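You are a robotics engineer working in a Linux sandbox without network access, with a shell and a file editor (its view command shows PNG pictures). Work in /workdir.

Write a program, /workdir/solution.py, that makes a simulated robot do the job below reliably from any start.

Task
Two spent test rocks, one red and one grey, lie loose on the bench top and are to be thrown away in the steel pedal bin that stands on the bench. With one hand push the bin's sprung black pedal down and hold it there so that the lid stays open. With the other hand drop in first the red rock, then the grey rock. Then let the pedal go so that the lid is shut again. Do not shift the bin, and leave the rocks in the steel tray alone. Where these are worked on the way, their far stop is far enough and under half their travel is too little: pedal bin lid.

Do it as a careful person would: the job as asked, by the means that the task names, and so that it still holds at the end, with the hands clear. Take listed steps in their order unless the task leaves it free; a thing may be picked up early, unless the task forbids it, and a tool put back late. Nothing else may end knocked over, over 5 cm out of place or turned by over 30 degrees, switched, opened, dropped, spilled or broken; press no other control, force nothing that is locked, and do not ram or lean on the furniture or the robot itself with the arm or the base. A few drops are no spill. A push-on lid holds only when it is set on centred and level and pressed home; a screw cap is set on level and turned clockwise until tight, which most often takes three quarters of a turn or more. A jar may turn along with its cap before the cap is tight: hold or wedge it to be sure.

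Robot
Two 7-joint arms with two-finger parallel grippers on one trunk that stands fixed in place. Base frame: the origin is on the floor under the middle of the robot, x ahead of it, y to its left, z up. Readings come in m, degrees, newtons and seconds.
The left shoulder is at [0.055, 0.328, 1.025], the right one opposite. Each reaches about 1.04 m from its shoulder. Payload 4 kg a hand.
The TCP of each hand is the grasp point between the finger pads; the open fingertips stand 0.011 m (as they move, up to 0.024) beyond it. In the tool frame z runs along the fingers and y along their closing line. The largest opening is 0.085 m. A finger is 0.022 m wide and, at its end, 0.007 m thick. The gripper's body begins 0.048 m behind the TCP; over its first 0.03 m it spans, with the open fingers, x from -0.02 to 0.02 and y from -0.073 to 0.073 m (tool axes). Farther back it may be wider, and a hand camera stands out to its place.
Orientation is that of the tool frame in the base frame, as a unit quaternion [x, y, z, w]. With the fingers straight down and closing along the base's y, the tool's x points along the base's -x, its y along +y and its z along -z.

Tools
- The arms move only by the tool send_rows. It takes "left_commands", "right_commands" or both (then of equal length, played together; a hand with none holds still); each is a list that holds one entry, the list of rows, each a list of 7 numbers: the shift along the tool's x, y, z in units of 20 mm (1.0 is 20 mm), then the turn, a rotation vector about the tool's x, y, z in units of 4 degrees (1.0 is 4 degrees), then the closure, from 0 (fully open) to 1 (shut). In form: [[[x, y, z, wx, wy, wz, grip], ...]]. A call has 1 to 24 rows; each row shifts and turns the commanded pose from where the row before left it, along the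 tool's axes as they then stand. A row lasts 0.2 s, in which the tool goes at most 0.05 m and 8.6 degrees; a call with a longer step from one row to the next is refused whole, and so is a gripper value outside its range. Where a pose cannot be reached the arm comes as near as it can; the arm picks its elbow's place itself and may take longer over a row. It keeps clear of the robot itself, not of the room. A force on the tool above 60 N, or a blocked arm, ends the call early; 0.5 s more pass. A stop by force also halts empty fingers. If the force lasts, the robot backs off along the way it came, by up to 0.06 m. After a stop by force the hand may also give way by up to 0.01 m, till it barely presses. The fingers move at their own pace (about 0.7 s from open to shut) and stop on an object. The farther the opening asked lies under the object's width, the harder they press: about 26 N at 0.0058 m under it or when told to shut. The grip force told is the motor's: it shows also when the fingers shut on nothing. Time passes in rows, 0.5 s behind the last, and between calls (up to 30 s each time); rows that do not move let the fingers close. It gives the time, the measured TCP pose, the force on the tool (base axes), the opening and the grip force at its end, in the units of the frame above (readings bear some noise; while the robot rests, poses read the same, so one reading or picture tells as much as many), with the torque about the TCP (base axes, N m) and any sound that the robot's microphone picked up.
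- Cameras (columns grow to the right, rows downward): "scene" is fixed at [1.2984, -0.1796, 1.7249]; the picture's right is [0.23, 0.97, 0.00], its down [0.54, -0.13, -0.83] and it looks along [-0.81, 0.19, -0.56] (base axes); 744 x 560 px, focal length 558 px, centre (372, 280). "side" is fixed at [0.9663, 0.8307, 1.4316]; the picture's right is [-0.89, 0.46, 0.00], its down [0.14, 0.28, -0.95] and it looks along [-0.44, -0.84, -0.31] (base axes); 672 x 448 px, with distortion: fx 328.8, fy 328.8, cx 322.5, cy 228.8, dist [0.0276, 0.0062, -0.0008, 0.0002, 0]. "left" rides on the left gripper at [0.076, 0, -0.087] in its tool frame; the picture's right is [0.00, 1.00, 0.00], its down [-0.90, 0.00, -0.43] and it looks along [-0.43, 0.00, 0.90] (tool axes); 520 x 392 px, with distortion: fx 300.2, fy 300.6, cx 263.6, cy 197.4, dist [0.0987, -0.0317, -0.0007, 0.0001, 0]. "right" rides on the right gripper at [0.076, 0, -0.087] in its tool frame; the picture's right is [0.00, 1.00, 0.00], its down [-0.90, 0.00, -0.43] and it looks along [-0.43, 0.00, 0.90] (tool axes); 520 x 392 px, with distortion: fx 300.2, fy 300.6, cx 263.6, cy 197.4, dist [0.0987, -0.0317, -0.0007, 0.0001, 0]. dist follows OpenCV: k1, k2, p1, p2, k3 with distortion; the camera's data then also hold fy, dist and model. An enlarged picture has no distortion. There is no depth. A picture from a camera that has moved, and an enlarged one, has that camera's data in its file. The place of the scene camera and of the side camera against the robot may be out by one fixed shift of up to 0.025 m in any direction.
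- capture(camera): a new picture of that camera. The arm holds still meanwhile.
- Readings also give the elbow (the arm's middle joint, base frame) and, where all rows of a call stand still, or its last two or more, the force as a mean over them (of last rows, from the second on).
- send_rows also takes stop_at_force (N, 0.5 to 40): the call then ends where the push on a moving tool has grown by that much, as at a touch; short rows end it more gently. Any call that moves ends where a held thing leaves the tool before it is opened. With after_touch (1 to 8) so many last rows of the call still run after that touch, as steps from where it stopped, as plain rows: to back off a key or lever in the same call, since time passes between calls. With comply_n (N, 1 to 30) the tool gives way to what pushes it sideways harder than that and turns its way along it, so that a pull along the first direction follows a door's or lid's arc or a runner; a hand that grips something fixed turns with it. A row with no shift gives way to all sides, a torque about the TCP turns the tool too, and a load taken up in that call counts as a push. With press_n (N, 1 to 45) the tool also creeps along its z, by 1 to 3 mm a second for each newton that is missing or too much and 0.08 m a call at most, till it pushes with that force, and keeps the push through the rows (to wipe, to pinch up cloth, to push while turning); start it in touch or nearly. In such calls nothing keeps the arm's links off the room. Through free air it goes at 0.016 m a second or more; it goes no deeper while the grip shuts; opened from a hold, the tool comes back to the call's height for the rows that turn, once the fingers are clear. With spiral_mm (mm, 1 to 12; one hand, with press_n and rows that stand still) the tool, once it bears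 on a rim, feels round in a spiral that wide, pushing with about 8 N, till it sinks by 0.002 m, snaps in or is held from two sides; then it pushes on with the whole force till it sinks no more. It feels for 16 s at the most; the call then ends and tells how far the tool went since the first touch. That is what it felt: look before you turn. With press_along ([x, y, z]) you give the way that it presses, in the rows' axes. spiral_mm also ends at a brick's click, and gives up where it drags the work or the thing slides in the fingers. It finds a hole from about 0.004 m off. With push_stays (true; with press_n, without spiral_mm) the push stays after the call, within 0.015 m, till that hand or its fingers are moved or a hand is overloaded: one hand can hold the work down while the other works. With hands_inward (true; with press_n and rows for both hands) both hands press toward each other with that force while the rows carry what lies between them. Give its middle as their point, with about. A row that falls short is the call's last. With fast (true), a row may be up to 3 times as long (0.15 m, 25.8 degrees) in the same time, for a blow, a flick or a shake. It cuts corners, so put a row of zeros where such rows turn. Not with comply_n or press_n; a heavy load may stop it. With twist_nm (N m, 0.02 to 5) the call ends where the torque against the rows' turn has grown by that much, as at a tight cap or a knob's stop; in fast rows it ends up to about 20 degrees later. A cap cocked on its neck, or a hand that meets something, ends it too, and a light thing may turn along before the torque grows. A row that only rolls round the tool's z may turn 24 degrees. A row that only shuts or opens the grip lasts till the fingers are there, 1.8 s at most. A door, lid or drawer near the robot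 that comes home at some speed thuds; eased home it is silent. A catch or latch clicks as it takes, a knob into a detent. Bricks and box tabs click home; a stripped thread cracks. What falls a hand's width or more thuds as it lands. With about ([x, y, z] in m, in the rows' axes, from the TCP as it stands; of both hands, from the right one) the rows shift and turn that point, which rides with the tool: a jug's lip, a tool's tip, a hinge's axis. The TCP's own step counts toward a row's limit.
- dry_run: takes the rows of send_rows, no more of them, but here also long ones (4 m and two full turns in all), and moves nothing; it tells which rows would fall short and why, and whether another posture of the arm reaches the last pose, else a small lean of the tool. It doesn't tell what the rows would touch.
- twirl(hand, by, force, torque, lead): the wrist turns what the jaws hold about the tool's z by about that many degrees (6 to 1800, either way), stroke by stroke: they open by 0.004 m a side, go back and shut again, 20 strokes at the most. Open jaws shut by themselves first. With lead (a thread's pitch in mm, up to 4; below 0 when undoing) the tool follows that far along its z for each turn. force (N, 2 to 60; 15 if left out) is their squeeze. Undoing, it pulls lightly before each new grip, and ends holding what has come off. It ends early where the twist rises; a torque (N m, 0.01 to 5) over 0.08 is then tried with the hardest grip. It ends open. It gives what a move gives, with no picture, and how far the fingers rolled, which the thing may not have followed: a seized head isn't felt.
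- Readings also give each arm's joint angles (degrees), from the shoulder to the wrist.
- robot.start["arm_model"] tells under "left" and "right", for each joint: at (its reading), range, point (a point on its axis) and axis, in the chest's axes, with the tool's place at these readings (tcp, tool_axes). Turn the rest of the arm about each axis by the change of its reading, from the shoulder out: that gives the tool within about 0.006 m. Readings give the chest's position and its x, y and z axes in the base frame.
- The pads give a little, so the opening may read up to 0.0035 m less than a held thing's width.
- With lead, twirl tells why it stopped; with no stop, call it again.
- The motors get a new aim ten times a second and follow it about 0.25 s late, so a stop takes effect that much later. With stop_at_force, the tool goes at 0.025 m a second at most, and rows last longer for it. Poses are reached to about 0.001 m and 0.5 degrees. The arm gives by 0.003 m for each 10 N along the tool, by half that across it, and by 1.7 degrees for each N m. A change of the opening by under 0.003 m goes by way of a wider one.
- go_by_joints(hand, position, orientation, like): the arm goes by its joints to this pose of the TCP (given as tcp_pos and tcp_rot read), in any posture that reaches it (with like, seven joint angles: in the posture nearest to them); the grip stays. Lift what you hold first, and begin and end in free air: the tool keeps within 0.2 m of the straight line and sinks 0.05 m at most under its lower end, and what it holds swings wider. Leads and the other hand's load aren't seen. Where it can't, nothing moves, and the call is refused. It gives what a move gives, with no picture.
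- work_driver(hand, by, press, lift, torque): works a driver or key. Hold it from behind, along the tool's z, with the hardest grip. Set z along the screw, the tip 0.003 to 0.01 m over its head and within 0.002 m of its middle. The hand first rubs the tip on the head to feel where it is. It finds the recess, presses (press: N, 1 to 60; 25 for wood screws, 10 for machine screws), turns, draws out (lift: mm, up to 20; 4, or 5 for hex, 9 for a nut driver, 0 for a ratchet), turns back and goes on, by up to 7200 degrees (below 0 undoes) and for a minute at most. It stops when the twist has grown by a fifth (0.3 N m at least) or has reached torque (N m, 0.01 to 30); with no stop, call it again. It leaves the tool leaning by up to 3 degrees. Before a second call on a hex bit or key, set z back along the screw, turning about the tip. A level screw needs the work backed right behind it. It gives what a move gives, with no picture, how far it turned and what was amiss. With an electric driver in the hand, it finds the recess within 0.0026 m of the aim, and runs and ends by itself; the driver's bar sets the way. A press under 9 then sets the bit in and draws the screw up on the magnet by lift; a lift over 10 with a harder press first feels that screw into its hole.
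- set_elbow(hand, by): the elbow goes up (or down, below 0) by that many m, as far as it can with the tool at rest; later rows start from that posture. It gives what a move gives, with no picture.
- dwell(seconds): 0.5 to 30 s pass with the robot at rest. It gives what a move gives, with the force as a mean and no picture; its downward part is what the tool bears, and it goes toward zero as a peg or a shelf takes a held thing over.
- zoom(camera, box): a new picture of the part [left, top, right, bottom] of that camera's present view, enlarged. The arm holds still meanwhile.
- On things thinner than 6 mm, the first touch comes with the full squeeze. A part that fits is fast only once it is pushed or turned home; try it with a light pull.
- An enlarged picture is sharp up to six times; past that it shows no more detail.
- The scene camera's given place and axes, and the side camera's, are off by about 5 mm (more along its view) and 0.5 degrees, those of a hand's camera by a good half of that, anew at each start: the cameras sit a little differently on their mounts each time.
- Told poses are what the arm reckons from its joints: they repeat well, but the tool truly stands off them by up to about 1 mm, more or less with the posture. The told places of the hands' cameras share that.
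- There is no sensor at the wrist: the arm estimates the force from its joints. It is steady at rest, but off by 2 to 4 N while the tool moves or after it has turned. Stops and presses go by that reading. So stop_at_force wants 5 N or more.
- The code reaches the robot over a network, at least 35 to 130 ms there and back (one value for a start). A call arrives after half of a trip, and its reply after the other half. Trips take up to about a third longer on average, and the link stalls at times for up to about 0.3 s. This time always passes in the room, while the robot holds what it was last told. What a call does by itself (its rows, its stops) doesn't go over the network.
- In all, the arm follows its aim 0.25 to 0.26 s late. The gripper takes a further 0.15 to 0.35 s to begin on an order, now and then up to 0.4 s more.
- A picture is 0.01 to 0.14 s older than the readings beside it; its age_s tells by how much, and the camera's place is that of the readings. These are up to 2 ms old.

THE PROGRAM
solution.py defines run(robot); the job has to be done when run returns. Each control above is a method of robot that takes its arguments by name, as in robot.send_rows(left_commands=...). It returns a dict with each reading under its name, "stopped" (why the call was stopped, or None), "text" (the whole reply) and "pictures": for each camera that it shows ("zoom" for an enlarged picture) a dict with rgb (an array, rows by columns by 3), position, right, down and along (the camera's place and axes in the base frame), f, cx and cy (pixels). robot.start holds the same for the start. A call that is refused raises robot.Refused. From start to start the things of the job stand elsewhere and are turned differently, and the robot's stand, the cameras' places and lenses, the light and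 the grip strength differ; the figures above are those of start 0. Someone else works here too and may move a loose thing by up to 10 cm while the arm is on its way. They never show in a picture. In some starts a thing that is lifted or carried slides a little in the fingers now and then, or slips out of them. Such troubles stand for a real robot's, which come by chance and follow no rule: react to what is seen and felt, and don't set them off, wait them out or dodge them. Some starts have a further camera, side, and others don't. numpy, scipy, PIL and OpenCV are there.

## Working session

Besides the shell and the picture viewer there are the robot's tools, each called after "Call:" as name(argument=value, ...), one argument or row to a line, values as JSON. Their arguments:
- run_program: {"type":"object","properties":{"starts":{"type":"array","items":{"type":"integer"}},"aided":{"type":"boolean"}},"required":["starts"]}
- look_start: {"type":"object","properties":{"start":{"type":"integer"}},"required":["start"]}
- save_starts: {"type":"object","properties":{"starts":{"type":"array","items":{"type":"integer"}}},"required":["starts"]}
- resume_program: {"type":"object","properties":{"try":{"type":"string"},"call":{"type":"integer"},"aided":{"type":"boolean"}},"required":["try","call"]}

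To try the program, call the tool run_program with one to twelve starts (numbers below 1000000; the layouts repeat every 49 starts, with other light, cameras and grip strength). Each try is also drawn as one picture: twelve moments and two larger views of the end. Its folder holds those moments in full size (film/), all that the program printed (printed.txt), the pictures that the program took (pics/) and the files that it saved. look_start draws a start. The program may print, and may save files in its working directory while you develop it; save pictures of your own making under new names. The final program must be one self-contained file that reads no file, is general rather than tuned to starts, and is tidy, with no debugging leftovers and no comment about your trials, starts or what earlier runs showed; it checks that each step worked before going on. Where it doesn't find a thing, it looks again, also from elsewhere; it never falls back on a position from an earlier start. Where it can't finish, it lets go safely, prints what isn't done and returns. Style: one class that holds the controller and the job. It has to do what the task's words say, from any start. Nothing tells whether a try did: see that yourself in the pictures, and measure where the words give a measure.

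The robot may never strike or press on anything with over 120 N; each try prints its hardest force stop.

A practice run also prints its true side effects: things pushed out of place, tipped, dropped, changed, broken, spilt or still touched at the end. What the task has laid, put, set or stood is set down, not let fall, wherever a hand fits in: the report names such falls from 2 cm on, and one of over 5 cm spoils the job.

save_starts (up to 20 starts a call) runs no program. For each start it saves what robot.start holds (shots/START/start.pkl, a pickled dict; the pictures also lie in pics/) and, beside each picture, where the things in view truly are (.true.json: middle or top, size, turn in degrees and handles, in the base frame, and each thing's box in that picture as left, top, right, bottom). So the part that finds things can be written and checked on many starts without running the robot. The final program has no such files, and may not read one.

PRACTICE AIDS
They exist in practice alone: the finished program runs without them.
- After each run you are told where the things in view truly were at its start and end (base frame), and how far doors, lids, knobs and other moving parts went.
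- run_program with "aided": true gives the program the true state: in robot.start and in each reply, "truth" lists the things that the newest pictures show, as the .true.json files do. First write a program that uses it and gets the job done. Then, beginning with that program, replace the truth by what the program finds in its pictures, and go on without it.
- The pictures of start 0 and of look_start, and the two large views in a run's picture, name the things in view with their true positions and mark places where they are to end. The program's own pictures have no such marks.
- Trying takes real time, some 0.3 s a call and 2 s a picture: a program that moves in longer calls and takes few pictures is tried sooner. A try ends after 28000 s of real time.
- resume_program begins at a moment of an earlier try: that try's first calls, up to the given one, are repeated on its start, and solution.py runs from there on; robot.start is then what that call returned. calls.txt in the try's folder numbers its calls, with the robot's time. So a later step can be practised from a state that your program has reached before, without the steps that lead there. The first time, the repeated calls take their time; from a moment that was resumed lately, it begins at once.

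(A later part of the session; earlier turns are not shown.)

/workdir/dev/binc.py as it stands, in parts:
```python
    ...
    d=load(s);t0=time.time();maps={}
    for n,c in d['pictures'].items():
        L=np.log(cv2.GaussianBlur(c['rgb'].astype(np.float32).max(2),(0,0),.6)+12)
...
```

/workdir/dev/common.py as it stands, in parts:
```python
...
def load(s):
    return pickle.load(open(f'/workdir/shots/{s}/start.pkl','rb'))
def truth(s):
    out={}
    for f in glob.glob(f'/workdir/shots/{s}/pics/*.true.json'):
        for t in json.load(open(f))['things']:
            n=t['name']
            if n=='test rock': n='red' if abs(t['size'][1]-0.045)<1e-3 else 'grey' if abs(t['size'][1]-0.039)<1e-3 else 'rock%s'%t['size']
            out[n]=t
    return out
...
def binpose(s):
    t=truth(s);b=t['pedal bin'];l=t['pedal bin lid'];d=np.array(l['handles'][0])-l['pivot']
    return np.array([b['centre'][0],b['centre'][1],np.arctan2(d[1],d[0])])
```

```bash
cd /workdir; mkdir -p src; cat > src/00_head.py <<'E'
"""Throw the red and then the grey test rock into the pedal bin.

The hand cameras find the bin, its pedal, the rocks and whatever else stands on the bench.
A sphere model of the arms then decides which hand treads the pedal and how both get about.
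Lengths are in metres and angles in radians, in the base frame unless said otherwise.
"""
import cv2
import numpy as np
from scipy import ndimage, optimize
from scipy.spatial.transform import Rotation

HANDS = ("right", "left")
OTHER = {"right": "left", "left": "right"}
ROCKS = ("red", "grey")
UP = np.array([0.0, 0.0, 1.0])

# The bench, and the grid on which the things that stand on it are mapped.
BENCH_Z = 0.775
CLUTTER_HEIGHT = 0.17
CELL = 0.01
MAP_ORIGIN = np.array([0.0, -1.05, BENCH_Z])
MAP_SHAPE = (130, 200, 30)

# The bin in its own frame: x from its axis toward the pedal, z as in the base frame.
BIN_RADIUS = 0.125
MOUTH_RADIUS = 0.108
RIM_Z = 1.12
HINGE = np.array([-0.125, 0.0, 1.124])
PEDAL_MIDDLE = 0.156
PEDAL_Z = 0.819
PEDAL_TRAVEL = 0.0295
LID_SHUT, LID_OPEN, LID_SWING = (0.0, 0.0), (1.0, 1.25), (0.0, 1.25)

ROCK_Z = 0.790
ROCK_RADIUS = 0.028

WIDE_OPEN = 0.085
DROP_OPENING = 0.07
PAD_BALLS = 12
GOOD_GAP = 0.02
LEAST_GAP = 0.006

# The robot's camera post and head, as balls (x, y, z, radius).
POST = np.array([(-0.045, 0.0, z, 0.04) for z in np.arange(0.76, 1.5, 0.05)]
                + [(-0.02, y, 1.55, 0.085) for y in (-0.05, 0.05)])


def unit(v):
    return v / np.maximum(np.linalg.norm(v, axis=-1, keepdims=True), 1e-9)


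def heading(angle):
    """Level unit vectors at these angles from the x axis."""
    return np.stack([np.cos(angle), np.sin(angle), np.zeros_like(angle)], -1)


def aim_down(azimuth, tilt, roll):
    """Frames whose z leans from straight down toward azimuth; at no roll their y is level."""
    turns = np.stack([azimuth, np.pi - tilt, roll], -1)
    return Rotation.from_euler("ZYZ", turns).as_matrix()


def into_bin_frame(points, pose):
    offset = points - [pose[0], pose[1], 0.0]
    return offset @ Rotation.from_euler("z", pose[2]).as_matrix()


def from_bin_frame(points, pose):
    return points @ Rotation.from_euler("z", pose[2]).as_matrix().T + [pose[0], pose[1], 0.0]


def box_distance(coordinates, low, high):
    """Signed distance from a box, for points given as one array for each coordinate."""
    beyond = np.stack([np.maximum(a - c, c - b) for c, a, b in zip(coordinates, low, high)])
    return np.sqrt((np.maximum(beyond, 0) ** 2).sum(0)) + np.minimum(beyond.max(0), 0)


def bin_distance(points, pose, lid, with_pedal):
    """Distance from the bin, with its lid anywhere in the given range of angles."""
    x, y, z = np.moveaxis(into_bin_frame(points, pose), -1, 0)
    inner = -1.0 if lid == LID_SHUT else MOUTH_RADIUS
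    parts = [box_distance((np.hypot(x, y), z), (inner, 0.0), (BIN_RADIUS, RIM_Z)),
             box_distance((x, y, z), (-0.14, -0.035, 1.08), (-0.115, 0.035, 1.135))]
    if with_pedal:
        parts.append(box_distance((x, y, z), (0.12, -0.046, 0.0), (0.177, 0.046, PEDAL_Z)))
    x, z = x - HINGE[0], z - HINGE[2]
    angle = np.clip(np.arctan2(z, x), *lid)
    x, z = (x * np.cos(angle) + z * np.sin(angle) + HINGE[0],
            z * np.cos(angle) - x * np.sin(angle) + HINGE[2])
    radius = np.hypot(x, y)
    parts += [box_distance((radius, z), (-1.0, RIM_Z), (BIN_RADIUS, 1.14)),
              box_distance((radius, z), (-1.0, RIM_Z), (0.095, 1.16)),
              box_distance((x, y, z), (0.11, -0.037, 1.122), (0.149, 0.037, 1.13))]
    return np.min(parts, 0)


def ball_gap(centres, radii, balls):
    """Least gap between each set of balls in centres and the fixed balls."""
    flat = centres.reshape(-1, 3).astype(np.float32)
    fixed = balls.astype(np.float32)
    squares = (flat ** 2).sum(1)[:, None] + (fixed[:, :3] ** 2).sum(1) - 2 * flat @ fixed[:, :3].T
    nearest = (np.sqrt(np.abs(squares)) - fixed[:, 3]).min(1)
    return (nearest.reshape(centres.shape[:2]) - radii).min(1)


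def fingertip_reach(opening):
    """How far the fingertips stand beyond the TCP."""
    return np.sqrt(0.056 ** 2 - (opening / 2 - 0.006) ** 2) - 0.0315


def hand_balls(opening):
    """Balls that cover the hand, in the tool frame; the finger pads come first."""
    tip, half, share = fingertip_reach(opening), opening / 2, opening / WIDE_OPEN
    balls = [(x, side * (half + 0.005), tip - back, 0.0085)
             for side in (-1, 1) for x in (-0.005, 0.005) for back in (0.006, 0.018, 0.030)]
    knuckle = np.array([0.024, -0.027]) + share * np.array([0.040, -0.013])
    crank = np.array([0.052, -0.066]) + share * np.array([0.008, -0.022])
    for side in (-1, 1):
        balls += [(0.0, side * y, z, 0.016) for y, z in np.linspace(knuckle, crank, 3)]
        balls += [(0.0, side * (half + 0.006), tip - 0.047, 0.019),
                  (0.0, side * (half / 2 + 0.01), tip / 2 - 0.06, 0.021),
                  (0.0, side * 0.021, -0.088, 0.028),
                  (-0.044, side * 0.008, -0.095, 0.018),
                  (-0.044, side * 0.008, -0.113, 0.018)]
    balls += [(0.0, 0.0, z, 0.04) for z in (-0.12, -0.147, -0.176, -0.205, -0.235)]
    balls += [(0.056, y, -0.154, 0.025) for y in (-0.028, 0.0, 0.028)]
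    balls += [(0.0, 0.0, -0.268, 0.047), (0.082, 0.0, -0.101, 0.023), (0.055, 0.0, -0.116, 0.012)]
    return np.array(balls)

E
cat > src/20_arm.py <<'E'

class RockDisposal:
    """The controller of both arms, and the job that it does."""

    def __init__(self, robot):
        self.robot = robot
        self.state = robot.start
        self.random = np.random.default_rng(1)
        self.chain = {hand: self.read_chain(hand) for hand in HANDS}
        self.opening = {hand: WIDE_OPEN for hand in HANDS}
        self.views = []
        self.bin = None
        self.rocks = {}
        self.clutter = None
        self.inland = None
        self.carrier = None
        self.treading = None

    # ---------------------------------------------------------------- the arms' model

    def read_chain(self, hand):
        start = self.robot.start
        model = start["arm_model"][hand]
        axes, origin = np.array(start["chest axes"]), np.array(start["chest position"])
        spins = unit(np.array(model["axis"]) @ axes)
        return {"at": np.radians(model["at"]), "range": np.radians(model["range"]),
                "point": np.array(model["point"]) @ axes + origin, "axis": spins,
                "cross": [np.cross(np.eye(3), spin) for spin in spins],
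                "tcp": np.array(model["tcp"]) @ axes + origin,
                "tool": Rotation.from_matrix((np.array(model["tool_axes"]) @ axes).T).as_matrix()}

    def joints(self, hand):
        return np.radians(self.state[hand + "_joint angles"])

    def pose(self, hand):
        return (np.array(self.state[hand + "_tcp_pos"]),
                Rotation.from_quat(self.state[hand + "_tcp_rot"]).as_matrix())

    def forward(self, hand, postures):
        """The tool's place and frame, and each joint's point and axis, for many postures."""
        chain = self.chain[hand]
        turn, shift = np.tile(np.eye(3), (len(postures), 1, 1)), np.zeros((len(postures), 3))
        points, axes = [], []
        for angle, point, axis, cross in zip((postures - chain["at"]).T[..., None, None],
                                             chain["point"], chain["axis"], chain["cross"]):
            points.append(turn @ point + shift)
            axes.append(turn @ axis)
            turn = turn @ (np.eye(3) + np.sin(angle) * cross + (1 - np.cos(angle)) * (cross @ cross))
            shift = points[-1] - turn @ point
        return turn @ chain["tcp"] + shift, turn @ chain["tool"], np.stack(points, 1), np.stack(axes, 1)

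    def inverse(self, hand, places, frames, postures, steps):
        """Postures near the given ones that reach the poses, and by how much each misses."""
        low, high = self.chain[hand]["range"].T
        for _ in range(steps):
            place, frame, points, axes = self.forward(hand, postures)
            rest = frames @ frame.transpose(0, 2, 1)
            sine = (rest[:, [2, 0, 1], [1, 2, 0]] - rest[:, [1, 2, 0], [2, 0, 1]]) / 2
            angle = np.arctan2(np.linalg.norm(sine, axis=1), (np.einsum("nii->n", rest) - 1) / 2)
            error = np.hstack([places - place, 0.3 * angle[:, None] * unit(sine)])
            jacobian = np.concatenate([np.cross(axes, place[:, None] - points), 0.3 * axes], 2)
            normal = jacobian.transpose(0, 2, 1) @ jacobian + 3e-4 * np.eye(6)
            step = (jacobian @ np.linalg.solve(normal, error[..., None]))[..., 0]
            step /= np.maximum(1, np.abs(step).max(1, keepdims=True) / 0.6)
            postures = np.clip(postures + step, low + 0.03, high - 0.03)
        return postures, np.linalg.norm(error, axis=1)

    def arm_balls(self, hand, postures, opening):
        """Centres and radii of the balls that cover the arm: the hand first, the shoulder last."""
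        place, frame, points, axes = self.forward(hand, postures)
        tool = hand_balls(opening)
        base, shoulder, elbow, wrist = (points[:, joint] for joint in (0, 1, 3, 5))
        links = [(wrist + side * 0.022 * axes[:, 5], 0.045) for side in (-1, 1)]
        links += [(wrist + share * (elbow - wrist), radius) for share, radius
                  in ((0.16, 0.047), (0.32, 0.046), (0.48, 0.05), (0.64, 0.056), (0.82, 0.062))]
        links += [(elbow + side * 0.028 * axes[:, 3], 0.064) for side in (-1, 1)]
        links += [(elbow + share * (shoulder - elbow), 0.06) for share in (0.17, 0.33, 0.5, 0.67, 0.83)]
        links += [(shoulder + side * 0.032 * axes[:, 1], 0.056) for side in (-1, 1)]
        links += [(base + height * UP, 0.052) for height in (0.04, -0.02, -0.08)]
        centres = np.concatenate([tool[:, :3] @ frame.transpose(0, 2, 1) + place[:, None],
                                  np.stack([centre for centre, _ in links], 1)], 1)
        return centres, np.r_[tool[:, 3], [radius for _, radius in links]]

    def standing_arm(self, hand, postures=None, opening=None):
        """The arm as fixed balls: where it is now, or in all of the given postures."""
        postures = self.joints(hand)[None] if postures is None else np.atleast_2d(postures)
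        opening = self.state[hand + "_gripper_width"] if opening is None else opening
        centres, radii = self.arm_balls(hand, postures, np.clip(opening, 0, WIDE_OPEN))
        return np.c_[centres.reshape(-1, 3), np.tile(radii, len(postures))]

    def world(self, hand, **changes):
        """What this hand has to keep clear of, as things stand now but for the changes."""
        world = {"arm": self.standing_arm(OTHER[hand]),
                 "lid": LID_OPEN if self.treading else LID_SHUT,
                 "rocks": list(self.rocks.values()), "opening": self.opening[hand],
                 "loaded": self.carrier == hand, "touching": None}
        return {**world, **changes}

    def gap(self, hand, postures, world):
        """The least room between the arm and anything else, for many postures."""
        centres, radii = self.arm_balls(hand, postures, world["opening"])
        trunk, trunk_radii = centres[:, -8:], radii[-8:]
        centres, radii = centres[:, :-5], radii[:-5]
        own = np.linalg.norm(centres[:, :-14:3, None] - trunk[:, None], axis=-1) - trunk_radii
        gaps = [(own.min(2) - radii[:-14:3]).min(1) - 0.025,
                ball_gap(centres, radii, np.vstack([POST, world["arm"]])) - 0.02]
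        height = centres[..., 2] - radii - BENCH_Z
        gaps.append(2 * height[:, PAD_BALLS:].min(1) - 0.015 if world["touching"] else height.min(1))
        if world["loaded"]:
            centres = np.concatenate([centres, centres[:, :PAD_BALLS].mean(1, keepdims=True)], 1)
            radii = np.r_[radii, ROCK_RADIUS + 0.006]
        apart = bin_distance(centres, self.bin, world["lid"], world["touching"] != "pedal")
        gaps += [(apart - radii).min(1), (self.clutter_distance(centres) - radii).min(1)]
        if world["rocks"]:
            rocks = np.array([(*rock["place"], ROCK_RADIUS) for rock in world["rocks"]])
            gaps.append(ball_gap(centres, radii, rocks))
        return np.min(gaps, 0)

    def clutter_distance(self, points):
        if self.clutter is None:
            return points[..., 2] - BENCH_Z - CLUTTER_HEIGHT
        cells = np.moveaxis((points - MAP_ORIGIN) / CELL, -1, 0)
        above = np.maximum(cells[2] - MAP_SHAPE[2] + 1, 0) * CELL
        return ndimage.map_coordinates(self.clutter, cells, order=1, mode="nearest") + above

E
cat > src/30_plan.py <<'E'
    # ---------------------------------------------------------------- choosing poses

    def search(self, hand, world, bounds, describe, near=None, effort=1):
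        """Evolve a straight stroke of the tool that the arm can make with room to spare.

        describe maps rows of parameters within the bounds to the stroke's points, the tool's
        frame and a cost. The stroke's first point is the one to be reached through free air.
        """
        low, high = np.array(bounds, float).T
        limits = self.chain[hand]["range"]
        near = self.joints(hand) if near is None else near
        count, kept, brood = 900 * effort, 24 * effort, 8
        genes = self.random.uniform(low, high, (count, len(low)))
        seeds = near + self.random.normal(size=(count, 7)) * self.random.uniform(0, 1.8, (count, 1))
        seeds = np.clip(seeds, *limits.T)
        best = None
        for spread in np.geomspace(0.2, 0.012, 11):
            points, frames, cost = describe(genes)
            posture, miss = self.inverse(hand, points[0], frames, seeds, 22 if best is None else 9)
            stroke = [posture]
            for point in points[1:]:
                posture, missed = self.inverse(hand, point, frames, posture, 5)
                stroke.append(posture)
                miss = np.maximum(miss, missed)
            stroke = np.stack(stroke, 1)
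            gap = np.full(len(genes), -0.2)
            close = np.flatnonzero(miss < 0.06)
            if len(close):
                gaps = self.gap(hand, stroke[close].reshape(-1, 7), world)
                gap[close] = gaps.reshape(len(close), -1).min(1)
            slack = np.minimum(stroke - limits[:, 0], limits[:, 1] - stroke).min(1)
            cost = (cost + 0.04 * np.exp(-np.maximum(gap, 0) / 0.018) + 2 * np.maximum(-gap, 0)
                    + 4 * miss + 0.05 * (miss > 0.001)
                    + 0.25 * (np.maximum(0.25 - slack, 0) ** 2).sum(1)
                    + 0.03 * np.maximum(0.5 - stroke[:, :, 3].min(1), 0)
                    + 0.01 * np.maximum(np.abs(stroke[:, -1] - stroke[:, 0]).max(1) - 0.4, 0)
                    + 0.0015 * np.linalg.norm(stroke[:, 0] - near, axis=1))
            tried = (cost, genes, stroke, np.where(miss > 0.001, -1.0, gap))
            best = tried if best is None else [np.concatenate(pair) for pair in zip(best, tried)]
            order = np.argsort(best[0])[:kept]
            best = [column[order] for column in best]
            size = spread * self.random.uniform(0.2, 1.5, (kept * brood, 1))
            genes = np.repeat(best[1], brood, 0)
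            genes = np.clip(genes + size * (high - low) * self.random.normal(size=genes.shape) / 2, low, high)
            seeds = np.repeat(best[2][:, 0], brood, 0)
            seeds = np.clip(seeds + 3 * size * self.random.normal(size=seeds.shape), *limits.T)
        points, frames, _ = describe(best[1][:1])
        return {"cost": best[0][0], "genes": best[1][0], "postures": best[2][0], "gap": best[3][0],
                "points": [point[0] for point in points], "frame": frames[0]}

    def plan_tread(self, hand, effort=1, near=None, **changes):
        """A stroke that brings the shut fingertips over the pedal and takes it down."""
        tips = np.array([(x, y, fingertip_reach(0.0)) for x in (-0.011, 0.011) for y in (-0.007, 0.007)])

        def describe(genes):
            out, across, azimuth, tilt, roll = genes.T
            frames = aim_down(azimuth + self.bin[2] + np.pi, tilt, roll)
            corners = tips @ frames.transpose(0, 2, 1)
            lowest = corners[..., 2].min(1)
            weights = np.exp((lowest[:, None] - corners[..., 2]) / 0.002)
            contact = (corners * weights[..., None]).sum(1) / weights.sum(1, keepdims=True)
            contact[:, 2] = lowest
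            spot = from_bin_frame(np.c_[out, across, np.full(len(out), PEDAL_Z)], self.bin)
            touch = spot - contact
            over = touch + 0.025 * UP
            cost = (0.006 * ((out - PEDAL_MIDDLE) / 0.011) ** 2 + 0.005 * (across / 0.034) ** 2
                    + 0.012 * np.maximum(tilt - 0.7, 0))
            return [over + 0.02 * UP - 0.07 * frames[..., 2], over, touch - PEDAL_TRAVEL * UP], frames, cost

        world = self.world(hand, lid=LID_SWING, opening=0.0, touching="pedal", **changes)
        bounds = [(0.148, 0.167), (-0.034, 0.034), (-1.7, 1.7), (0.1, 1.3), (-4.0, 4.0)]
        return self.search(hand, world, bounds, describe, near, effort)

    @staticmethod
    def pinch_points(places, frames):
        """The stroke that puts the pads round rocks at these places, just off the bench."""
        along = frames[..., 2]
        overhang = 0.011 * np.abs(frames[:, 2, 0]) + 0.03 * np.abs(frames[:, 2, 1])
        beyond = np.minimum((ROCK_Z - BENCH_Z - 0.003 - overhang) / -along[:, 2], 0.012)
        grasp = places + (beyond[:, None] - fingertip_reach(0.035)) * along
        return [grasp - 0.11 * along, grasp - 0.05 * along, grasp]

    def plan_pick(self, hand, rock, effort=1, near=None, **changes):
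        """A stroke that takes the open fingers down round the rock, across a narrow part of it."""
        def describe(genes):
            closing, lean, roll = genes.T
            frames = aim_down(closing - np.pi / 2, lean, 0 * lean) @ Rotation.from_rotvec(
                roll[:, None] * [1.0, 0.0, 0.0]).as_matrix()
            turns = np.linspace(0, np.pi, len(rock["hold"]), endpoint=False)
            cost = (np.interp(closing, turns, rock["hold"], period=np.pi)
                    + 0.02 * lean ** 2 + 0.15 * roll ** 2)
            return self.pinch_points(rock["place"], frames), frames, cost

        world = self.world(hand, opening=rock["opening"], loaded=False, touching="rock", **changes)
        world["rocks"] = [other for other in world["rocks"] if other is not rock]
        bounds = [(-4.0, 4.0), (-0.95, 0.95), (-0.25, 0.25)]
        return self.search(hand, world, bounds, describe, near, effort)

    def plan_drop(self, hand, effort=1, near=None, **changes):
        """A stroke that takes the held rock into the open bin's mouth."""
        def describe(genes):
            x, y, depth, azimuth, tilt, roll, steep = genes.T
            frames = aim_down(azimuth, tilt, roll)
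            inside = np.c_[self.bin[0] + x, self.bin[1] + y, RIM_Z - depth] - 0.012 * frames[..., 2]
            back = unit(steep[:, None] * UP - frames[..., 2])
            cost = (0.12 * (0.06 - depth) + 0.004 * tilt + 2 * np.maximum(np.hypot(x, y) - 0.055, 0)
                    + 0.2 * np.maximum(np.abs(frames[:, 2, 1]) - 0.4, 0))
            length = np.minimum((depth + 0.06) / back[:, 2], 0.2)[:, None]
            return [inside + share * length * back for share in (1, 0.66, 0.33, 0)], frames, cost

        world = self.world(hand, lid=LID_OPEN, opening=DROP_OPENING, loaded=True, **changes)
        bounds = [(-0.06, 0.06), (-0.06, 0.06), (-0.005, 0.06), (-3.2, 3.2), (0.0, 1.4), (-4.0, 4.0), (0, 1)]
        return self.search(hand, world, bounds, describe, near, effort)

E
cat > dev/build.py <<'E'
import glob,sys
core=''.join(open(f).read() for f in sorted(glob.glob('/workdir/src/*.py')))
open('/workdir/dev/core.py','w').write(core)
if len(sys.argv)>1:
    tail='' if sys.argv[1]=='final' else '\n\n'+open(sys.argv[1]).read()
    open('/workdir/solution.py','w').write(core+tail)
E
cat > dev/feas.py <<'E'
import sys,time
from common import *
import core
from core import *
class R:
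    def __init__(s,st): s.start=st
for s in map(int,sys.argv[1:]):
    J=RockDisposal(R(load(s)));t=truth(s);J.bin=binpose(s)
    J.rocks={n:{'place':np.r_[t[n]['centre'][:2],ROCK_Z],'hold':np.zeros(4),'opening':0.08} for n in ROCKS}
    J.clutter=np.full(MAP_SHAPE,.3)
    t0=time.time();out=[]
    for h in HANDS:
        o=OTHER[h];none=np.zeros((0,4))
        p=J.plan_tread(h,arm=none,rocks=[])
        if p['gap']<0.004: out.append(f"{h[0]} tread {p['gap']:.3f}");continue
        arm=J.standing_arm(h,p['postures'][-1],0.)
        d=J.plan_drop(o,arm=arm)
        g=[J.plan_pick(o,J.rocks[n],arm=arm,lid=LID_OPEN) for n in ROCKS]
        out.append(f"{h[0]} tread {p['gap']:.3f} c{p['cost']:.3f} tilt {np.degrees(p['genes'][3]):.0f} drop {d['gap']:.3f} dep {d['genes'][2]:.2f} red {g[0]['gap']:.3f} grey {g[1]['gap']:.3f}")
    print(s,int(np.degrees(J.bin[2])),' | '.join(out),'%.0fs'%(time.time()-t0),flush=True)
E
python3 dev/build.py; cd dev; export OMP_NUM_THREADS=1 OPENBLAS_NUM_THREADS=1; (python3 feas.py $(seq 0 19) > f1.txt 2>&1 & python3 feas.py $(seq 20 38) > f2.txt 2>&1; wait); cat f1.txt f2.txt
```

```text
0 -168 r tread 0.027 c0.015 tilt 43 drop 0.029 dep 0.00 red 0.068 grey 0.069 | l tread 0.024 c0.015 tilt 40 drop 0.030 dep 0.02 red 0.017 grey -0.037 4s
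1 -133 r tread 0.024 c0.016 tilt 41 drop 0.026 dep -0.01 red 0.069 grey 0.068 | l tread 0.027 c0.017 tilt 42 drop 0.040 dep -0.00 red 0.003 grey 0.003 4s
2 79 r tread 0.024 c0.016 tilt 44 drop 0.025 dep 0.01 red 0.034 grey 0.069 | l tread 0.024 c0.015 tilt 42 drop 0.025 dep 0.00 red 0.021 grey 0.001 4s
3 -90 r tread 0.025 c0.015 tilt 41 drop 0.001 dep 0.00 red 0.068 grey 0.069 | l tread -1.000 2s
4 165 r tread 0.025 c0.014 tilt 42 drop 0.000 dep -0.01 red 0.058 grey 0.066 | l tread 0.025 c0.019 tilt 46 drop 0.035 dep 0.01 red 0.002 grey -0.003 3s
5 104 r tread 0.025 c0.017 tilt 45 drop 0.029 dep 0.00 red 0.005 grey 0.069 | l tread 0.025 c0.015 tilt 40 drop 0.021 dep 0.00 red -0.011 grey 0.018 3s
6 -90 r tread 0.025 c0.014 tilt 41 drop 0.002 dep 0.02 red 0.056 grey 0.068 | l tread 0.030 c0.020 tilt 47 drop 0.030 dep 0.01 red 0.046 grey 0.005 4s
7 176 r tread 0.025 c0.014 tilt 41 drop 0.039 dep -0.01 red 0.053 grey 0.069 | l tread 0.025 c0.014 tilt 42 drop 0.030 dep -0.00 red -0.011 grey -0.010 4s
8 176 r tread 0.024 c0.014 tilt 41 drop 0.031 dep 0.00 red 0.068 grey 0.069 | l tread 0.022 c0.015 tilt 41 drop 0.033 dep 0.00 red -0.016 grey -0.017 4s
9 173 r tread 0.025 c0.014 tilt 43 drop 0.037 dep -0.00 red 0.063 grey 0.068 | l tread 0.023 c0.016 tilt 41 drop 0.038 dep -0.00 red 0.051 grey 0.048 4s
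10 -165 r tread 0.024 c0.016 tilt 41 drop 0.029 dep -0.01 red 0.068 grey 0.068 | l tread 0.026 c0.017 tilt 34 drop 0.029 dep 0.01 red 0.001 grey -0.004 4s
11 -90 r tread 0.024 c0.015 tilt 42 drop -0.001 dep 0.00 red 0.060 grey 0.069 | l tread -1.000 2s
12 95 r tread 0.026 c0.017 tilt 41 drop 0.027 dep 0.02 red 0.025 grey 0.025 | l tread 0.025 c0.015 tilt 40 drop 0.022 dep 0.01 red 0.045 grey -0.002 4s
13 -97 r tread 0.025 c0.015 tilt 41 drop 0.017 dep -0.01 red 0.068 grey 0.068 | l tread 0.021 c0.026 tilt 53 drop 0.029 dep 0.01 red 0.023 grey 0.045 4s
14 -114 r tread 0.024 c0.015 tilt 40 drop 0.030 dep 0.00 red 0.064 grey 0.068 | l tread 0.026 c0.016 tilt 39 drop 0.036 dep 0.00 red 0.039 grey 0.038 3s
15 -90 r tread 0.025 c0.015 tilt 43 drop 0.004 dep 0.01 red 0.065 grey 0.069 | l tread -1.000 2s
16 -90 r tread 0.025 c0.016 tilt 44 drop 0.011 dep -0.00 red 0.047 grey 0.069 | l tread 0.019 c0.032 tilt 61 drop 0.027 dep 0.02 red 0.030 grey 0.059 4s
17 122 r tread 0.025 c0.014 tilt 40 drop 0.030 dep -0.00 red 0.046 grey 0.068 | l tread 0.024 c0.016 tilt 44 drop 0.032 dep -0.00 red 0.014 grey 0.004 4s
18 -90 r tread 0.024 c0.015 tilt 43 drop 0.018 dep -0.01 red 0.048 grey 0.068 | l tread 0.023 c0.023 tilt 52 drop 0.032 dep 0.02 red 0.032 grey 0.012 4s
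19 -44 r tread 0.027 c0.017 tilt 49 drop -0.012 dep 0.00 red 0.068 grey 0.069 | l tread -1.000 2s
20 133 r tread 0.024 c0.014 tilt 40 drop 0.032 dep -0.00 red 0.009 grey 0.045 | l tread 0.025 c0.015 tilt 46 drop 0.029 dep 0.01 red 0.008 grey 0.022 4s
21 -90 r tread 0.028 c0.015 tilt 41 drop 0.004 dep -0.00 red 0.049 grey 0.069 | l tread 0.028 c0.019 tilt 46 drop 0.037 dep -0.00 red -0.009 grey -0.019 4s
22 -175 r tread 0.025 c0.013 tilt 42 drop 0.029 dep -0.00 red 0.066 grey 0.067 | l tread 0.024 c0.015 tilt 40 drop 0.036 dep 0.00 red 0.024 grey 0.049 4s
23 -90 r tread 0.026 c0.015 tilt 41 drop -0.018 dep 0.00 red 0.047 grey 0.069 | l tread 0.022 c0.024 tilt 53 drop 0.030 dep 0.01 red 0.025 grey -0.092 3s
24 -178 r tread 0.025 c0.014 tilt 41 drop 0.028 dep -0.00 red 0.014 grey 0.069 | l tread 0.030 c0.018 tilt 47 drop 0.037 dep 0.00 red -0.024 grey 0.058 4s
25 -7 r tread -0.023 | l tread -1.000 0s
26 57 r tread 0.025 c0.018 tilt 48 drop 0.025 dep -0.00 red 0.029 grey 0.069 | l tread 0.026 c0.017 tilt 44 drop 0.025 dep 0.01 red -0.046 grey -0.010 3s
27 -65 r tread 0.025 c0.015 tilt 44 drop 0.006 dep -0.01 red 0.069 grey 0.068 | l tread -1.000 2s
28 -90 r tread 0.023 c0.015 tilt 40 drop 0.021 dep -0.00 red 0.044 grey 0.044 | l tread 0.026 c0.018 tilt 49 drop 0.032 dep 0.01 red 0.016 grey 0.005 4s
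29 -6 r tread 0.008 c0.054 tilt 62 drop 0.009 dep -0.00 red 0.068 grey 0.068 | l tread -1.000 2s
30 30 r tread -1.000 | l tread 0.026 c0.018 tilt 46 drop -0.007 dep 0.03 red 0.026 grey -0.008 2s
31 -149 r tread 0.024 c0.015 tilt 41 drop 0.039 dep -0.00 red 0.068 grey 0.068 | l tread 0.021 c0.018 tilt 41 drop 0.031 dep 0.02 red 0.036 grey 0.050 4s
32 -90 r tread 0.024 c0.015 tilt 41 drop 0.002 dep 0.01 red 0.068 grey 0.068 | l tread -1.000 2s
33 -115 r tread 0.024 c0.015 tilt 40 drop 0.014 dep 0.00 red 0.051 grey 0.050 | l tread 0.023 c0.020 tilt 48 drop 0.030 dep 0.02 red 0.006 grey 0.014 4s
34 29 r tread 0.014 c0.033 tilt 65 drop 0.026 dep -0.00 red 0.017 grey 0.050 | l tread 0.026 c0.018 tilt 48 drop 0.014 dep 0.02 red 0.043 grey -0.000 4s
35 6 r tread -1.000 | l tread -1.000 0s
36 -171 r tread 0.025 c0.015 tilt 41 drop 0.037 dep -0.00 red 0.069 grey 0.069 | l tread 0.023 c0.016 tilt 40 drop 0.036 dep 0.00 red -0.025 grey 0.029 4s
37 78 r tread 0.025 c0.018 tilt 49 drop 0.031 dep -0.00 red 0.022 grey 0.069 | l tread 0.025 c0.015 tilt 43 drop 0.018 dep -0.00 red 0.039 grey -0.008 3s
38 76 r tread 0.025 c0.014 tilt 44 drop 0.017 dep 0.01 red 0.021 grey 0.047 | l tread 0.024 c0.016 tilt 45 drop 0.023 dep 0.05 red 0.050 grey 0.015 4s
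```

```bash
cd /workdir; cat > dev/hard.py <<'E'
import sys,time
from common import *
import core
from core import *
class R:
    def __init__(s,st): s.start=st
def tread(self,hand,opening,effort,lat=.040,outmax=.171):
    w=opening/2
    tips=np.array([(x,s*(w+y),fingertip_reach(opening)) for x in(-.011,.011) for y in(0,.007) for s in((-1,1) if opening==0 else (1,))])
    def describe(genes):
        out,across,azimuth,tilt,roll=genes.T
        frames=aim_down(azimuth+self.bin[2]+np.pi,tilt,roll)
        corners=tips@frames.transpose(0,2,1);lowest=corners[...,2].min(1)
        weights=np.exp((lowest[:,None]-corners[...,2])/.002)
        contact=(corners*weights[...,None]).sum(1)/weights.sum(1,keepdims=True);contact[:,2]=lowest
        touch=from_bin_frame(np.c_[out,across,np.full(len(out),PEDAL_Z)],self.bin)-contact
        return [touch+.012*UP,touch-PEDAL_TRAVEL*UP],frames,0*out+(opening>0)*np.maximum(frames[:,2,1]*opening-.012,0)*5
    world=self.world(hand,lid=LID_SWING,opening=opening,touching='pedal',arm=np.zeros((0,4)),rocks=[])
    return self.search(hand,world,[(.14,outmax),(-lat,lat),(-2,2),(.1,1.5),(-4,4)],describe,None,effort)
for s in map(int,sys.argv[1:]):
    J=RockDisposal(R(load(s)));J.bin=binpose(s);J.clutter=np.full(MAP_SHAPE,.3)
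    for op in(0.,.04,.085):
      for k in range(2):
        p=tread(J,'right',op,4)
        g=p['genes'];print(s,op,'gap %.4f'%p['gap'],g[:2].round(3),np.degrees(g[2:]).round(),np.degrees(p['postures'][-1]).round(),flush=True)
E
cd dev; export OMP_NUM_THREADS=1 OPENBLAS_NUM_THREADS=1; (python3 hard.py 25 29 > f1.txt 2>&1 & python3 hard.py 35 30 > f2.txt 2>&1; wait); cat f1.txt f2.txt
```

```text
25 0.0 gap 0.0152 [ 0.171 -0.039] [-111.   58. -118.] [ -32.   99. -106.   30.   53.   69.   14.]
25 0.0 gap 0.0124 [ 0.159 -0.04 ] [-108.   58. -114.] [-32.  97. -97.  29.  43.  70.  14.]
25 0.04 gap 0.0153 [ 0.17 -0.04] [-111.   65.  -46.] [-32.  91. -60.  28.  -6.  64. -40.]
25 0.04 gap 0.0150 [ 0.171 -0.04 ] [-112.   62.  -43.] [-28.  85. -35.  29. -30.  66. -38.]
25 0.085 gap 0.0119 [ 0.169 -0.04 ] [-115.   60.  -51.] [-30.  90. -70.  29.  12.  60. -46.]
25 0.085 gap 0.0094 [ 0.169 -0.035] [-115.   56.  -49.] [ -24.  101. -137.   28.   87.   74.  -65.]
29 0.0 gap 0.0218 [ 0.171 -0.04 ] [-107.   56. -115.] [-23.  84. -33.  28. -25.  68.  32.]
29 0.0 gap 0.0170 [ 0.171 -0.036] [-107.   58. -119.] [-28.  93. -80.  30.  24.  65.  23.]
29 0.04 gap 0.0204 [ 0.171 -0.04 ] [-107.   65.  -49.] [-26.  88. -43.  27. -24.  68. -32.]
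29 0.04 gap 0.0178 [ 0.171 -0.04 ] [-108.   57.  -43.] [-21.  82. -24.  29. -37.  68. -38.]
29 0.085 gap 0.0153 [ 0.171 -0.04 ] [-112.   57.  -49.] [-25.  86. -59.  29.   3.  60. -47.]
29 0.085 gap 0.0168 [ 0.171 -0.038] [-110.   64.  -53.] [ -26.  100. -109.   29.   50.   66.  -50.]
35 0.0 gap -0.0274 [ 0.14  -0.001] [-115.   63.  -77.] [170. -99.  67.   9.  51.  74. -16.]
35 0.0 gap -0.0277 [ 0.14  -0.002] [-115.   65.  -76.] [ -7.  94.  -9.   7. -58.  75. -10.]
35 0.04 gap -0.0258 [ 0.143 -0.013] [-115.   69. -174.] [-12.  93. -36.  17. -36.  69.  95.]
35 0.04 gap -0.0265 [ 0.141 -0.011] [-115.   69. -150.] [ -2. 103. 152.  17. 139.  83.  55.]
35 0.085 gap -0.0241 [ 0.14 -0.04] [-115.   75.  189.] [-13.  90. -16.  27. 116. -72. -76.]
35 0.085 gap -0.0241 [ 0.14  -0.039] [-115.   76.  190.] [  3.  98.  78.  29.  22. -94. -86.]
30 0.0 gap 0.0105 [0.163 0.04 ] [111.  58. 117.] [  39.  105. -158.   28. -143.   94.  -17.]
30 0.0 gap 0.0132 [0.17 0.04] [113.  60. 119.] [-129.  -87. -125.   28.    5.   61.  -27.]
30 0.04 gap 0.0103 [0.171 0.04 ] [ 115.   71. -152.] [-130. -108.  -33.   26.  -80.   74. -107.]
30 0.04 gap 0.0098 [0.171 0.04 ] [ 115.   68. -154.] [-126.  -95.  -96.   26.  -18.   62. -113.]
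30 0.085 gap 0.0097 [0.167 0.04 ] [ 115.   70. -144.] [-133.  -92. -127.   16.   19.   67. -131.]
30 0.085 gap 0.0106 [0.169 0.039] [ 115.   69. -145.] [-133.  -98.  -64.   13.  -49.   71. -120.]
```

```bash
cd /workdir/dev; sed -i 's/(-2,2),(.1,1.5)/(-2.5,-1.6),(.8,1.5)/; s/(.14,outmax),(-lat,lat)/(.16,outmax),(-lat,-.02)/' hard.py; sed -i 's/tread(J,.right.,op,4)/tread(J,"right",op,4,.042,.173)/' hard.py; export OMP_NUM_THREADS=1 OPENBLAS_NUM_THREADS=1; python3 hard.py 35
```

```text
35 0.0 gap -0.0064 [ 0.172 -0.042] [-127.   68. -130.] [-13.  92. -34.  18. -38.  59.  46.]
35 0.0 gap -0.0073 [ 0.173 -0.042] [-127.   67.  229.] [  -1.   90.   47.   22.   60.  -72. -129.]
35 0.04 gap -0.0083 [ 0.164 -0.042] [-126.   66.  -44.] [ -11.  101. -134.   14.   71.   63.  -58.]
35 0.04 gap -0.0081 [ 0.17  -0.042] [-127.   73.  -49.] [-14.  96. -58.  16. -18.  58. -34.]
35 0.085 gap -0.0026 [ 0.172 -0.042] [-133.   70.  -49.] [ 162. -102.   69.   26.   49.   49.  -57.]
35 0.085 gap -0.0007 [ 0.173 -0.041] [-131.   72.  -48.] [-13.  97. -78.  16.   5.  52. -43.]
```

```bash
cd /workdir; cat > src/10_pictures.py <<'E'

def project(view, points):
    """Pixel coordinates of points, and whether the camera sees them past the robot."""
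    offset = points - view["position"]
    ahead = offset @ view["along"]
    x, y = (offset @ view[axis] / np.maximum(ahead, 1e-3) for axis in ("right", "down"))
    k1, k2, p1, p2, k3 = view["dist"]
    square = np.minimum(x * x + y * y, 2.0)
    stretch = 1 + square * (k1 + square * (k2 + square * k3))
    column = view["cx"] + view["f"] * (x * stretch + 2 * p1 * x * y + p2 * (square + 2 * x * x))
    row = view["cy"] + view["fy"] * (y * stretch + 2 * p2 * x * y + p1 * (square + 2 * y * y))
    height, width = view["rgb"].shape[:2]
    pixels = np.stack([column, row], -1)
    seen = (ahead > 0.02) & (column > 2) & (column < width - 3) & (row > 2) & (row < height - 3)
    return pixels, seen & (np.linalg.norm(offset, axis=-1) < sample(view["robot"], pixels))


def sample(image, pixels):
    """The image's values at an array of pixel coordinates."""
    flat = pixels.reshape(-1, 2).astype(np.float32)
    padded = np.pad(flat, ((0, -len(flat) % 256), (0, 0))).reshape(-1, 256, 2)
    values = cv2.remap(image, padded, None, cv2.INTER_LINEAR, borderMode=cv2.BORDER_REPLICATE)
    values = values.reshape((-1,) + image.shape[2:])[:len(flat)]
    return values.reshape(pixels.shape[:-1] + image.shape[2:])


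def pixel_rays(view, pixels):
    """Unit directions of the rays through these pixels."""
    matrix = np.array([[view["f"], 0, view["cx"]], [0, view["fy"], view["cy"]], [0, 0, 1]])
    plane = cv2.undistortPoints(pixels.reshape(-1, 1, 2).astype(float), matrix, view["dist"])
    plane = plane.reshape(pixels.shape)
    return unit(plane[..., :1] * view["right"] + plane[..., 1:] * view["down"] + view["along"])


def make_view(picture, robot_balls):
    """A picture with its brightness, its tint and, for each pixel, the distance to the robot."""
    view = {"fy": picture["f"], "dist": np.zeros(5), **picture}
    for key in ("position", "right", "down", "along", "dist"):
        view[key] = np.array(view[key], float)
    smooth = cv2.GaussianBlur(picture["rgb"].astype(np.float32), (0, 0), 0.7)
    view["light"] = np.log(smooth.max(2) + 12)
    red, green, blue = np.moveaxis(np.log(smooth + 6), -1, 0)
    view["tint"] = np.dstack([red - green, green - blue])

    height, width = view["light"].shape
    grid = np.stack(np.meshgrid(np.arange(1.5, width, 4), np.arange(1.5, height, 4)), -1)
    offsets = robot_balls[:, :3] - view["position"]
    squares = (offsets ** 2).sum(1) - robot_balls[:, 3] ** 2
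    along = pixel_rays(view, grid) @ offsets.T
    hit = (along > 0) & (along ** 2 > squares) & (squares > 0)
    distance = cv2.erode(np.where(hit, along, 9.0).min(-1).astype(np.float32), np.ones((3, 3)))
    view["robot"] = cv2.resize(distance, (width, height), interpolation=cv2.INTER_NEAREST)
    return view


def behind_bin(eye, points, centre, radius=BIN_RADIUS, top=1.145):
    """Whether the bin stands between the eye and each of the points."""
    ray = points - eye
    offset = (eye[..., :2] - centre[:2])
    length = np.maximum((ray[..., :2] ** 2).sum(-1), 1e-9)
    nearest = -(ray[..., :2] * offset).sum(-1) / length
    square = nearest ** 2 - ((offset ** 2).sum(-1) - radius ** 2) / length
    half = np.sqrt(np.maximum(square, 0))
    leaves = np.minimum(nearest + half, 1)
    return (square > 0) & (nearest - half < 1) & (leaves > 0) & (eye[..., 2] + leaves * ray[..., 2] < top)


def black_band_score(view, centres, band):
    """How well a black band round a bin at each of the centres shows in the view.

    band holds (radius, height) on the band itself and on its two brighter sides.
    """
    toward = view["position"][:2] - centres
    middle = np.arctan2(toward[..., 1], toward[..., 0])
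    half = np.arccos(np.minimum(BIN_RADIUS / np.linalg.norm(toward, axis=-1), 1))
    foot = np.concatenate([centres, np.zeros_like(middle)[..., None]], -1)
    shares = np.linspace(-0.92, 0.92, 15)
    total = 0
    for share in shares:
        outward = heading(middle + share * half)
        spots = [project(view, foot + radius * outward + height * UP) for radius, height in band]
        dark, *sides = (sample(view["light"], pixels) for pixels, _ in spots)
        seen = np.all([seen for _, seen in spots], 0)
        total = total + seen * (np.clip(np.minimum(*sides) - dark, 0, 0.45) - 0.05) / 0.4
    return total / len(shares)

E
cat > src/35_route.py <<'E'
    def plan_look(self, hand, target, direction, distance):
        """A pose from which the hand's camera sees the target, along direction if it can."""
        place, frame = (self.robot.start[hand + key] for key in ("_tcp_pos", "_tcp_rot"))
        frame, camera = Rotation.from_quat(frame).as_matrix(), self.robot.start["pictures"][hand]
        mount = (np.array(camera["position"]) - place) @ frame
        tool_in_camera = np.array([camera[axis] for axis in ("right", "down", "along")]) @ frame

        def describe(genes):
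            azimuth, tilt, roll, reach, pitch, yaw = genes.T
            sight = aim_down(azimuth, tilt, roll)
            swing = Rotation.from_rotvec(np.c_[pitch, yaw, 0 * yaw]).as_matrix()
            frames = sight @ swing @ tool_in_camera
            eyes = target - reach[:, None] * sight[..., 2]
            cost = (0.12 * (1 - sight[..., 2] @ unit(direction)) + 0.6 * (reach - distance) ** 2
                    + 0.05 * (pitch ** 2 + yaw ** 2)
                    + sum(0.03 * behind_bin(eyes, target, self.bin, radius) for radius in (0.125, 0.14)))
            return [eyes - frames @ mount], frames, cost

        bounds = [(-3.2, 3.2), (0, 1.1), (-4, 4), (0.7 * distance, 1.4 * distance), (-0.3, 0.1), (-0.2, 0.2)]
        return self.search(hand, self.world(hand), bounds, describe)

    # ---------------------------------------------------------------- finding ways

    @staticmethod
    def between(start, end):
        """Postures on the straight way between two, so close that no ball jumps 15 mm."""
        length = np.abs(end - start) @ [1.0, 1.0, 0.6, 0.6, 0.35, 0.35, 0.1]
        return np.linspace(start, end, int(length / 0.015) + 2)

    def route(self, hand, start, goal, world):
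        """Postures that lead from start to goal with as much room as can be had, or None."""
        ends = np.array([start, goal])
        end_gaps = self.gap(hand, ends, world) - 0.003
        end_margin = min(0.06, *(self.edge_distance(self.forward(hand, ends)[0]) - 0.005))
        for wish, over_bench, tries in ((0.05, True, 150), (0.03, True, 300), (0.015, True, 400),
                                        (0.015, False, 600), (0.004, False, 900)):
            def free(postures):
                away = np.linalg.norm(postures[:, None] - ends, axis=2)
                good = self.gap(hand, postures, world) >= np.minimum(wish, (end_gaps + wish * away).min(1))
                if over_bench and world["loaded"]:
                    good &= self.edge_distance(self.forward(hand, postures)[0]) >= end_margin
                return good

            path = self.connect(hand, start, goal, free, tries)
            if path is not None:
                return self.shorten(path, free)
        return None

    def connect(self, hand, start, goal, free, tries):
        """Grow a tree of free postures from each end until the two meet."""
        if free(self.between(start, goal)).all():
            return [start, goal]
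        low, high = self.chain[hand]["range"].T

        def grow(tree, aim):
            nodes, parents = tree
            parent = np.linalg.norm(np.array(nodes) - aim, axis=1).argmin()
            way = self.between(nodes[parent], aim)
            for first in range(1, len(way), 40):
                good = free(way[first:first + 40])
                count = len(good) if good.all() else good.argmin()
                if count:
                    nodes.append(way[first + count - 1])
                    parents.append(parent)
                    parent = len(nodes) - 1
                if not good.all():
                    return parent, False
            return parent, True

        def branch(tree, node):
            return [] if node is None else branch(tree, tree[1][node]) + [tree[0][node]]

        trees = [([start], [None]), ([goal], [None])]
        for turn in range(tries):
            side = turn % 2
            nodes = trees[side][0]
            around = nodes[self.random.integers(len(nodes))] if turn % 4 < 2 else self.random.uniform() * (
                goal - start) + start
            aim = around + self.random.normal(size=7) * self.random.uniform(0.05, 0.5 + turn / tries)
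            tips = [0, 0]
            tips[side], _ = grow(trees[side], np.clip(aim, low + 0.1, high - 0.1))
            tips[1 - side], met = grow(trees[1 - side], nodes[tips[side]])
            if met:
                return branch(trees[0], tips[0]) + branch(trees[1], tips[1])[-2::-1]
        return None

    def shorten(self, path, free):
        """Cut the corners of a path, and leave out the postures that it can do without."""
        for _ in range(60 if len(path) > 2 else 0):
            first, last = np.sort(self.random.choice(len(path) - 1, 2, replace=False))
            cut = [path[i] + self.random.uniform() * (path[i + 1] - path[i]) for i in (first, last)]
            if free(self.between(*cut)).all():
                path = path[:first + 1] + cut + path[last + 1:]
        kept, here = [path[0]], 0
        while here < len(path) - 1:
            here = next(there for there in range(len(path) - 1, here, -1)
                        if there == here + 1 or free(self.between(path[here], path[there])).all())
            kept.append(path[here])
        return kept

    def edge_distance(self, points):
        """How far inside the bench top's outline the points lie."""
        if self.inland is None:
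            return np.zeros(points.shape[:-1])
        cells = np.moveaxis((points - MAP_ORIGIN)[..., :2] / CELL, -1, 0)
        return ndimage.map_coordinates(self.inland, cells, order=1, mode="nearest")

E
cat > src/40_move.py <<'E'
    # ---------------------------------------------------------------- moving

    def command(self, control, **arguments):
        """Call one of the robot's controls, keep its readings and notice a rock that has gone."""
        reply = getattr(self.robot, control)(**arguments)
        self.state = {**self.state, **reply}
        if self.carrier and self.state[self.carrier + "_gripper_width"] < 0.015:
            self.carrier = None
        return reply

    def closure(self, hand):
        return 1.0 if self.carrier == hand else float(np.clip(1 - self.opening[hand] / WIDE_OPEN, 0, 1))

    def shift(self, hand, step, speed, **options):
        """Move the tool in a straight line by step. True if nothing stopped it."""
        count = max(1, int(np.ceil(np.linalg.norm(step) / (0.2 * speed))))
        row = (step @ self.pose(hand)[1] / count / 0.02).tolist() + [0.0, 0.0, 0.0]
        while count > 0:
            rows = [row + [self.closure(hand)]] * min(count, 24)
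            if self.command("send_rows", **{hand + "_commands": [rows]}, **options)["stopped"]:
                return False
            count -= 24
        return True

    def slide(self, hand, place, speed, **options):
        """Move the tool in a straight line to place. True if it got there."""
        return (self.shift(hand, place - self.pose(hand)[0], speed, **options)
                and np.linalg.norm(place - self.pose(hand)[0]) < 0.006)

    def set_opening(self, hand, opening):
        """Open or shut the fingers, and wait for them."""
        self.opening[hand] = opening
        self.command("send_rows", **{hand + "_commands": [[[0.0] * 6 + [self.closure(hand)]] * 4]})
        return self.state[hand + "_gripper_width"]

    def legs(self, hand, start, end, world):
        """Split a straight way in joint space into legs that the robot follows as they are."""
        roomy = self.gap(hand, self.between(start, end), world).min() > 0.04
        for count in range(int(np.abs(end - start).max() / (1.0 if roomy else 0.45)) + 1, 20):
            postures = np.linspace(start, end, 2 * count + 1)
            places = self.forward(hand, postures)[0]
            bow = places[1::2] - (places[:-1:2] + places[2::2]) / 2
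            if np.linalg.norm(bow, axis=1).max() < 0.06 and bow[:, 2].min() > -0.02:
                break
        return postures[2::2]

    def travel(self, hand, goal):
        """Take the arm through free air to the posture goal. False if it didn't get there."""
        carrier = self.carrier
        for _ in range(3):
            world = self.world(hand)
            path = self.route(hand, self.joints(hand), goal, world)
            if path is None:
                return False
            postures = [posture for start, end in zip(path, path[1:])
                        for posture in self.legs(hand, start, end, world)]
            for posture in postures:
                if not self.go_to(hand, posture) or self.carrier != carrier:
                    break
            else:
                if np.abs(self.joints(hand) - goal).max() > 0.04:
                    self.go_to(hand, goal)
                return self.carrier == carrier
            if self.carrier != carrier:
                return False
        return False

    def go_to(self, hand, posture):
        places, frames, _, _ = self.forward(hand, posture[None])
        try:
            reply = self.command("go_by_joints", hand=hand, position=places[0].tolist(),
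                                 orientation=Rotation.from_matrix(frames[0]).as_quat().tolist(),
                                 like=np.degrees(posture).tolist())
        except self.robot.Refused:
            return False
        return not reply["stopped"] and np.abs(self.joints(hand) - posture).max() < 0.3

E
cat > src/50_see.py <<'E'
    # ---------------------------------------------------------------- looking

    def view_of(self, camera, picture):
        balls = np.vstack([POST] + [self.standing_arm(hand) for hand in HANDS])
        balls[:, 3] += 0.001 if camera in HANDS else 0.015
        return {**make_view(picture, balls), "camera": camera}

    def look(self, camera):
        picture = self.robot.capture(camera=camera)["pictures"][camera]
        self.views.append(self.view_of(camera, picture))
        return self.views[-1]

    def look_at(self, hand, target, direction, distance):
        """Take the hand's camera to where it sees the target, and take a picture there."""
        plan = self.plan_look(hand, target, direction, distance)
        if plan["gap"] > GOOD_GAP and self.travel(hand, plan["postures"][0]):
            return self.look(hand)
        return None

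    def raise_hands(self):
        """Lift both hands straight up and tip their cameras toward the bench."""
        count, commands = 10, {}
        for hand in HANDS:
            frame = self.pose(hand)[1]
            turn = Rotation.from_euler("y", -0.3 / count)
            spin = np.degrees(turn.as_rotvec() @ frame) / 4
            rows = []
            for _ in range(count):
                rows.append([*(0.17 / count * UP @ frame / 0.02).tolist(), *spin.tolist(), 0.0])
                frame = turn.as_matrix() @ frame
            commands[hand + "_commands"] = [rows]
        self.command("send_rows", **commands)

    def spot_bin(self, views):
        """Where the bin's black foot and rim show best in the views, and by what lead."""
        step = 0.006
        centres = np.stack(np.meshgrid(np.arange(0.2, 1.05, step), np.arange(-0.9, 0.9, step),
                                       indexing="ij"), -1)
        bands = (((0.125, 0.787), (0.142, BENCH_Z), (0.122, 0.818)),
                 ((0.125, 1.113), (0.122, 1.096), (0.112, 1.134)))
        score = sum(ndimage.maximum_filter(black_band_score(view, centres, band),
                                           3 if view["camera"] in HANDS else 11)
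                    for view in views for band in bands)
        score = ndimage.gaussian_filter(score, 1)
        centre = centres.reshape(-1, 2)[score.argmax()]
        return centre, score.max() - score[np.linalg.norm(centres - centre, axis=-1) > 0.09].max()

E
cat > dev/tail_survey.py <<'E'
import pickle, time
class Dev(RockDisposal):
    def go_to(self,hand,posture):
        q0=self.joints(hand);t0=self.state['t']
        ok=super().go_to(hand,posture)
        self.miss.append((np.degrees(np.abs(posture-q0).max()).round().item(),np.degrees(np.abs(self.joints(hand)-posture).max()).round(1).item(),round(self.state['t']-t0,1),bool(ok)))
        return ok
    def view_of(self,camera,picture):
        self.raw.append((camera,picture,{k:v for k,v in self.state.items() if k not in('pictures','text','arm_model','truth')}))
        return super().view_of(camera,picture)
def run(robot):
    J=Dev(robot);J.miss=[];J.raw=[]
    J.views=[J.view_of(c,p) for c,p in robot.start['pictures'].items()]
    J.raise_hands()
    for h in HANDS: J.look(h)
    c,lead=J.spot_bin(J.views)
    print('bin',c.round(3),'lead',round(lead,2))
    J.bin=np.r_[c,np.pi]
    C=np.r_[c,BENCH_Z];t=unit(C*[1,1,0]);l=np.cross(UP,t)
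    for h,tg,d,r in(('right',C-.2*l+.05*t,-UP+.3*l+.2*t,.55),('right',C-.2*t,-UP+.3*l+.3*t,.5),('left',C+.22*l+.08*t,-UP-.3*l+.2*t,.55),('left',C+.33*l-.1*t,-UP-.6*l,.55),('left',C+.36*l-.1*t,-UP+.3*l+.3*t,.5)):
        if h=='left' and len(J.raw)==8: J.travel('right',np.radians(J.raw[4][2]['right_joint angles']))
        if J.look_at(h,tg,d,r) is None: print('no look',h)
    pickle.dump((robot.start,J.raw),open('views.pkl','wb'))
    print(len(J.miss),'legs',[m for m in J.miss if m[1]>2.5 or not m[3]])
E
python3 dev/build.py dev/tail_survey.py
```

```text
(no output)
```

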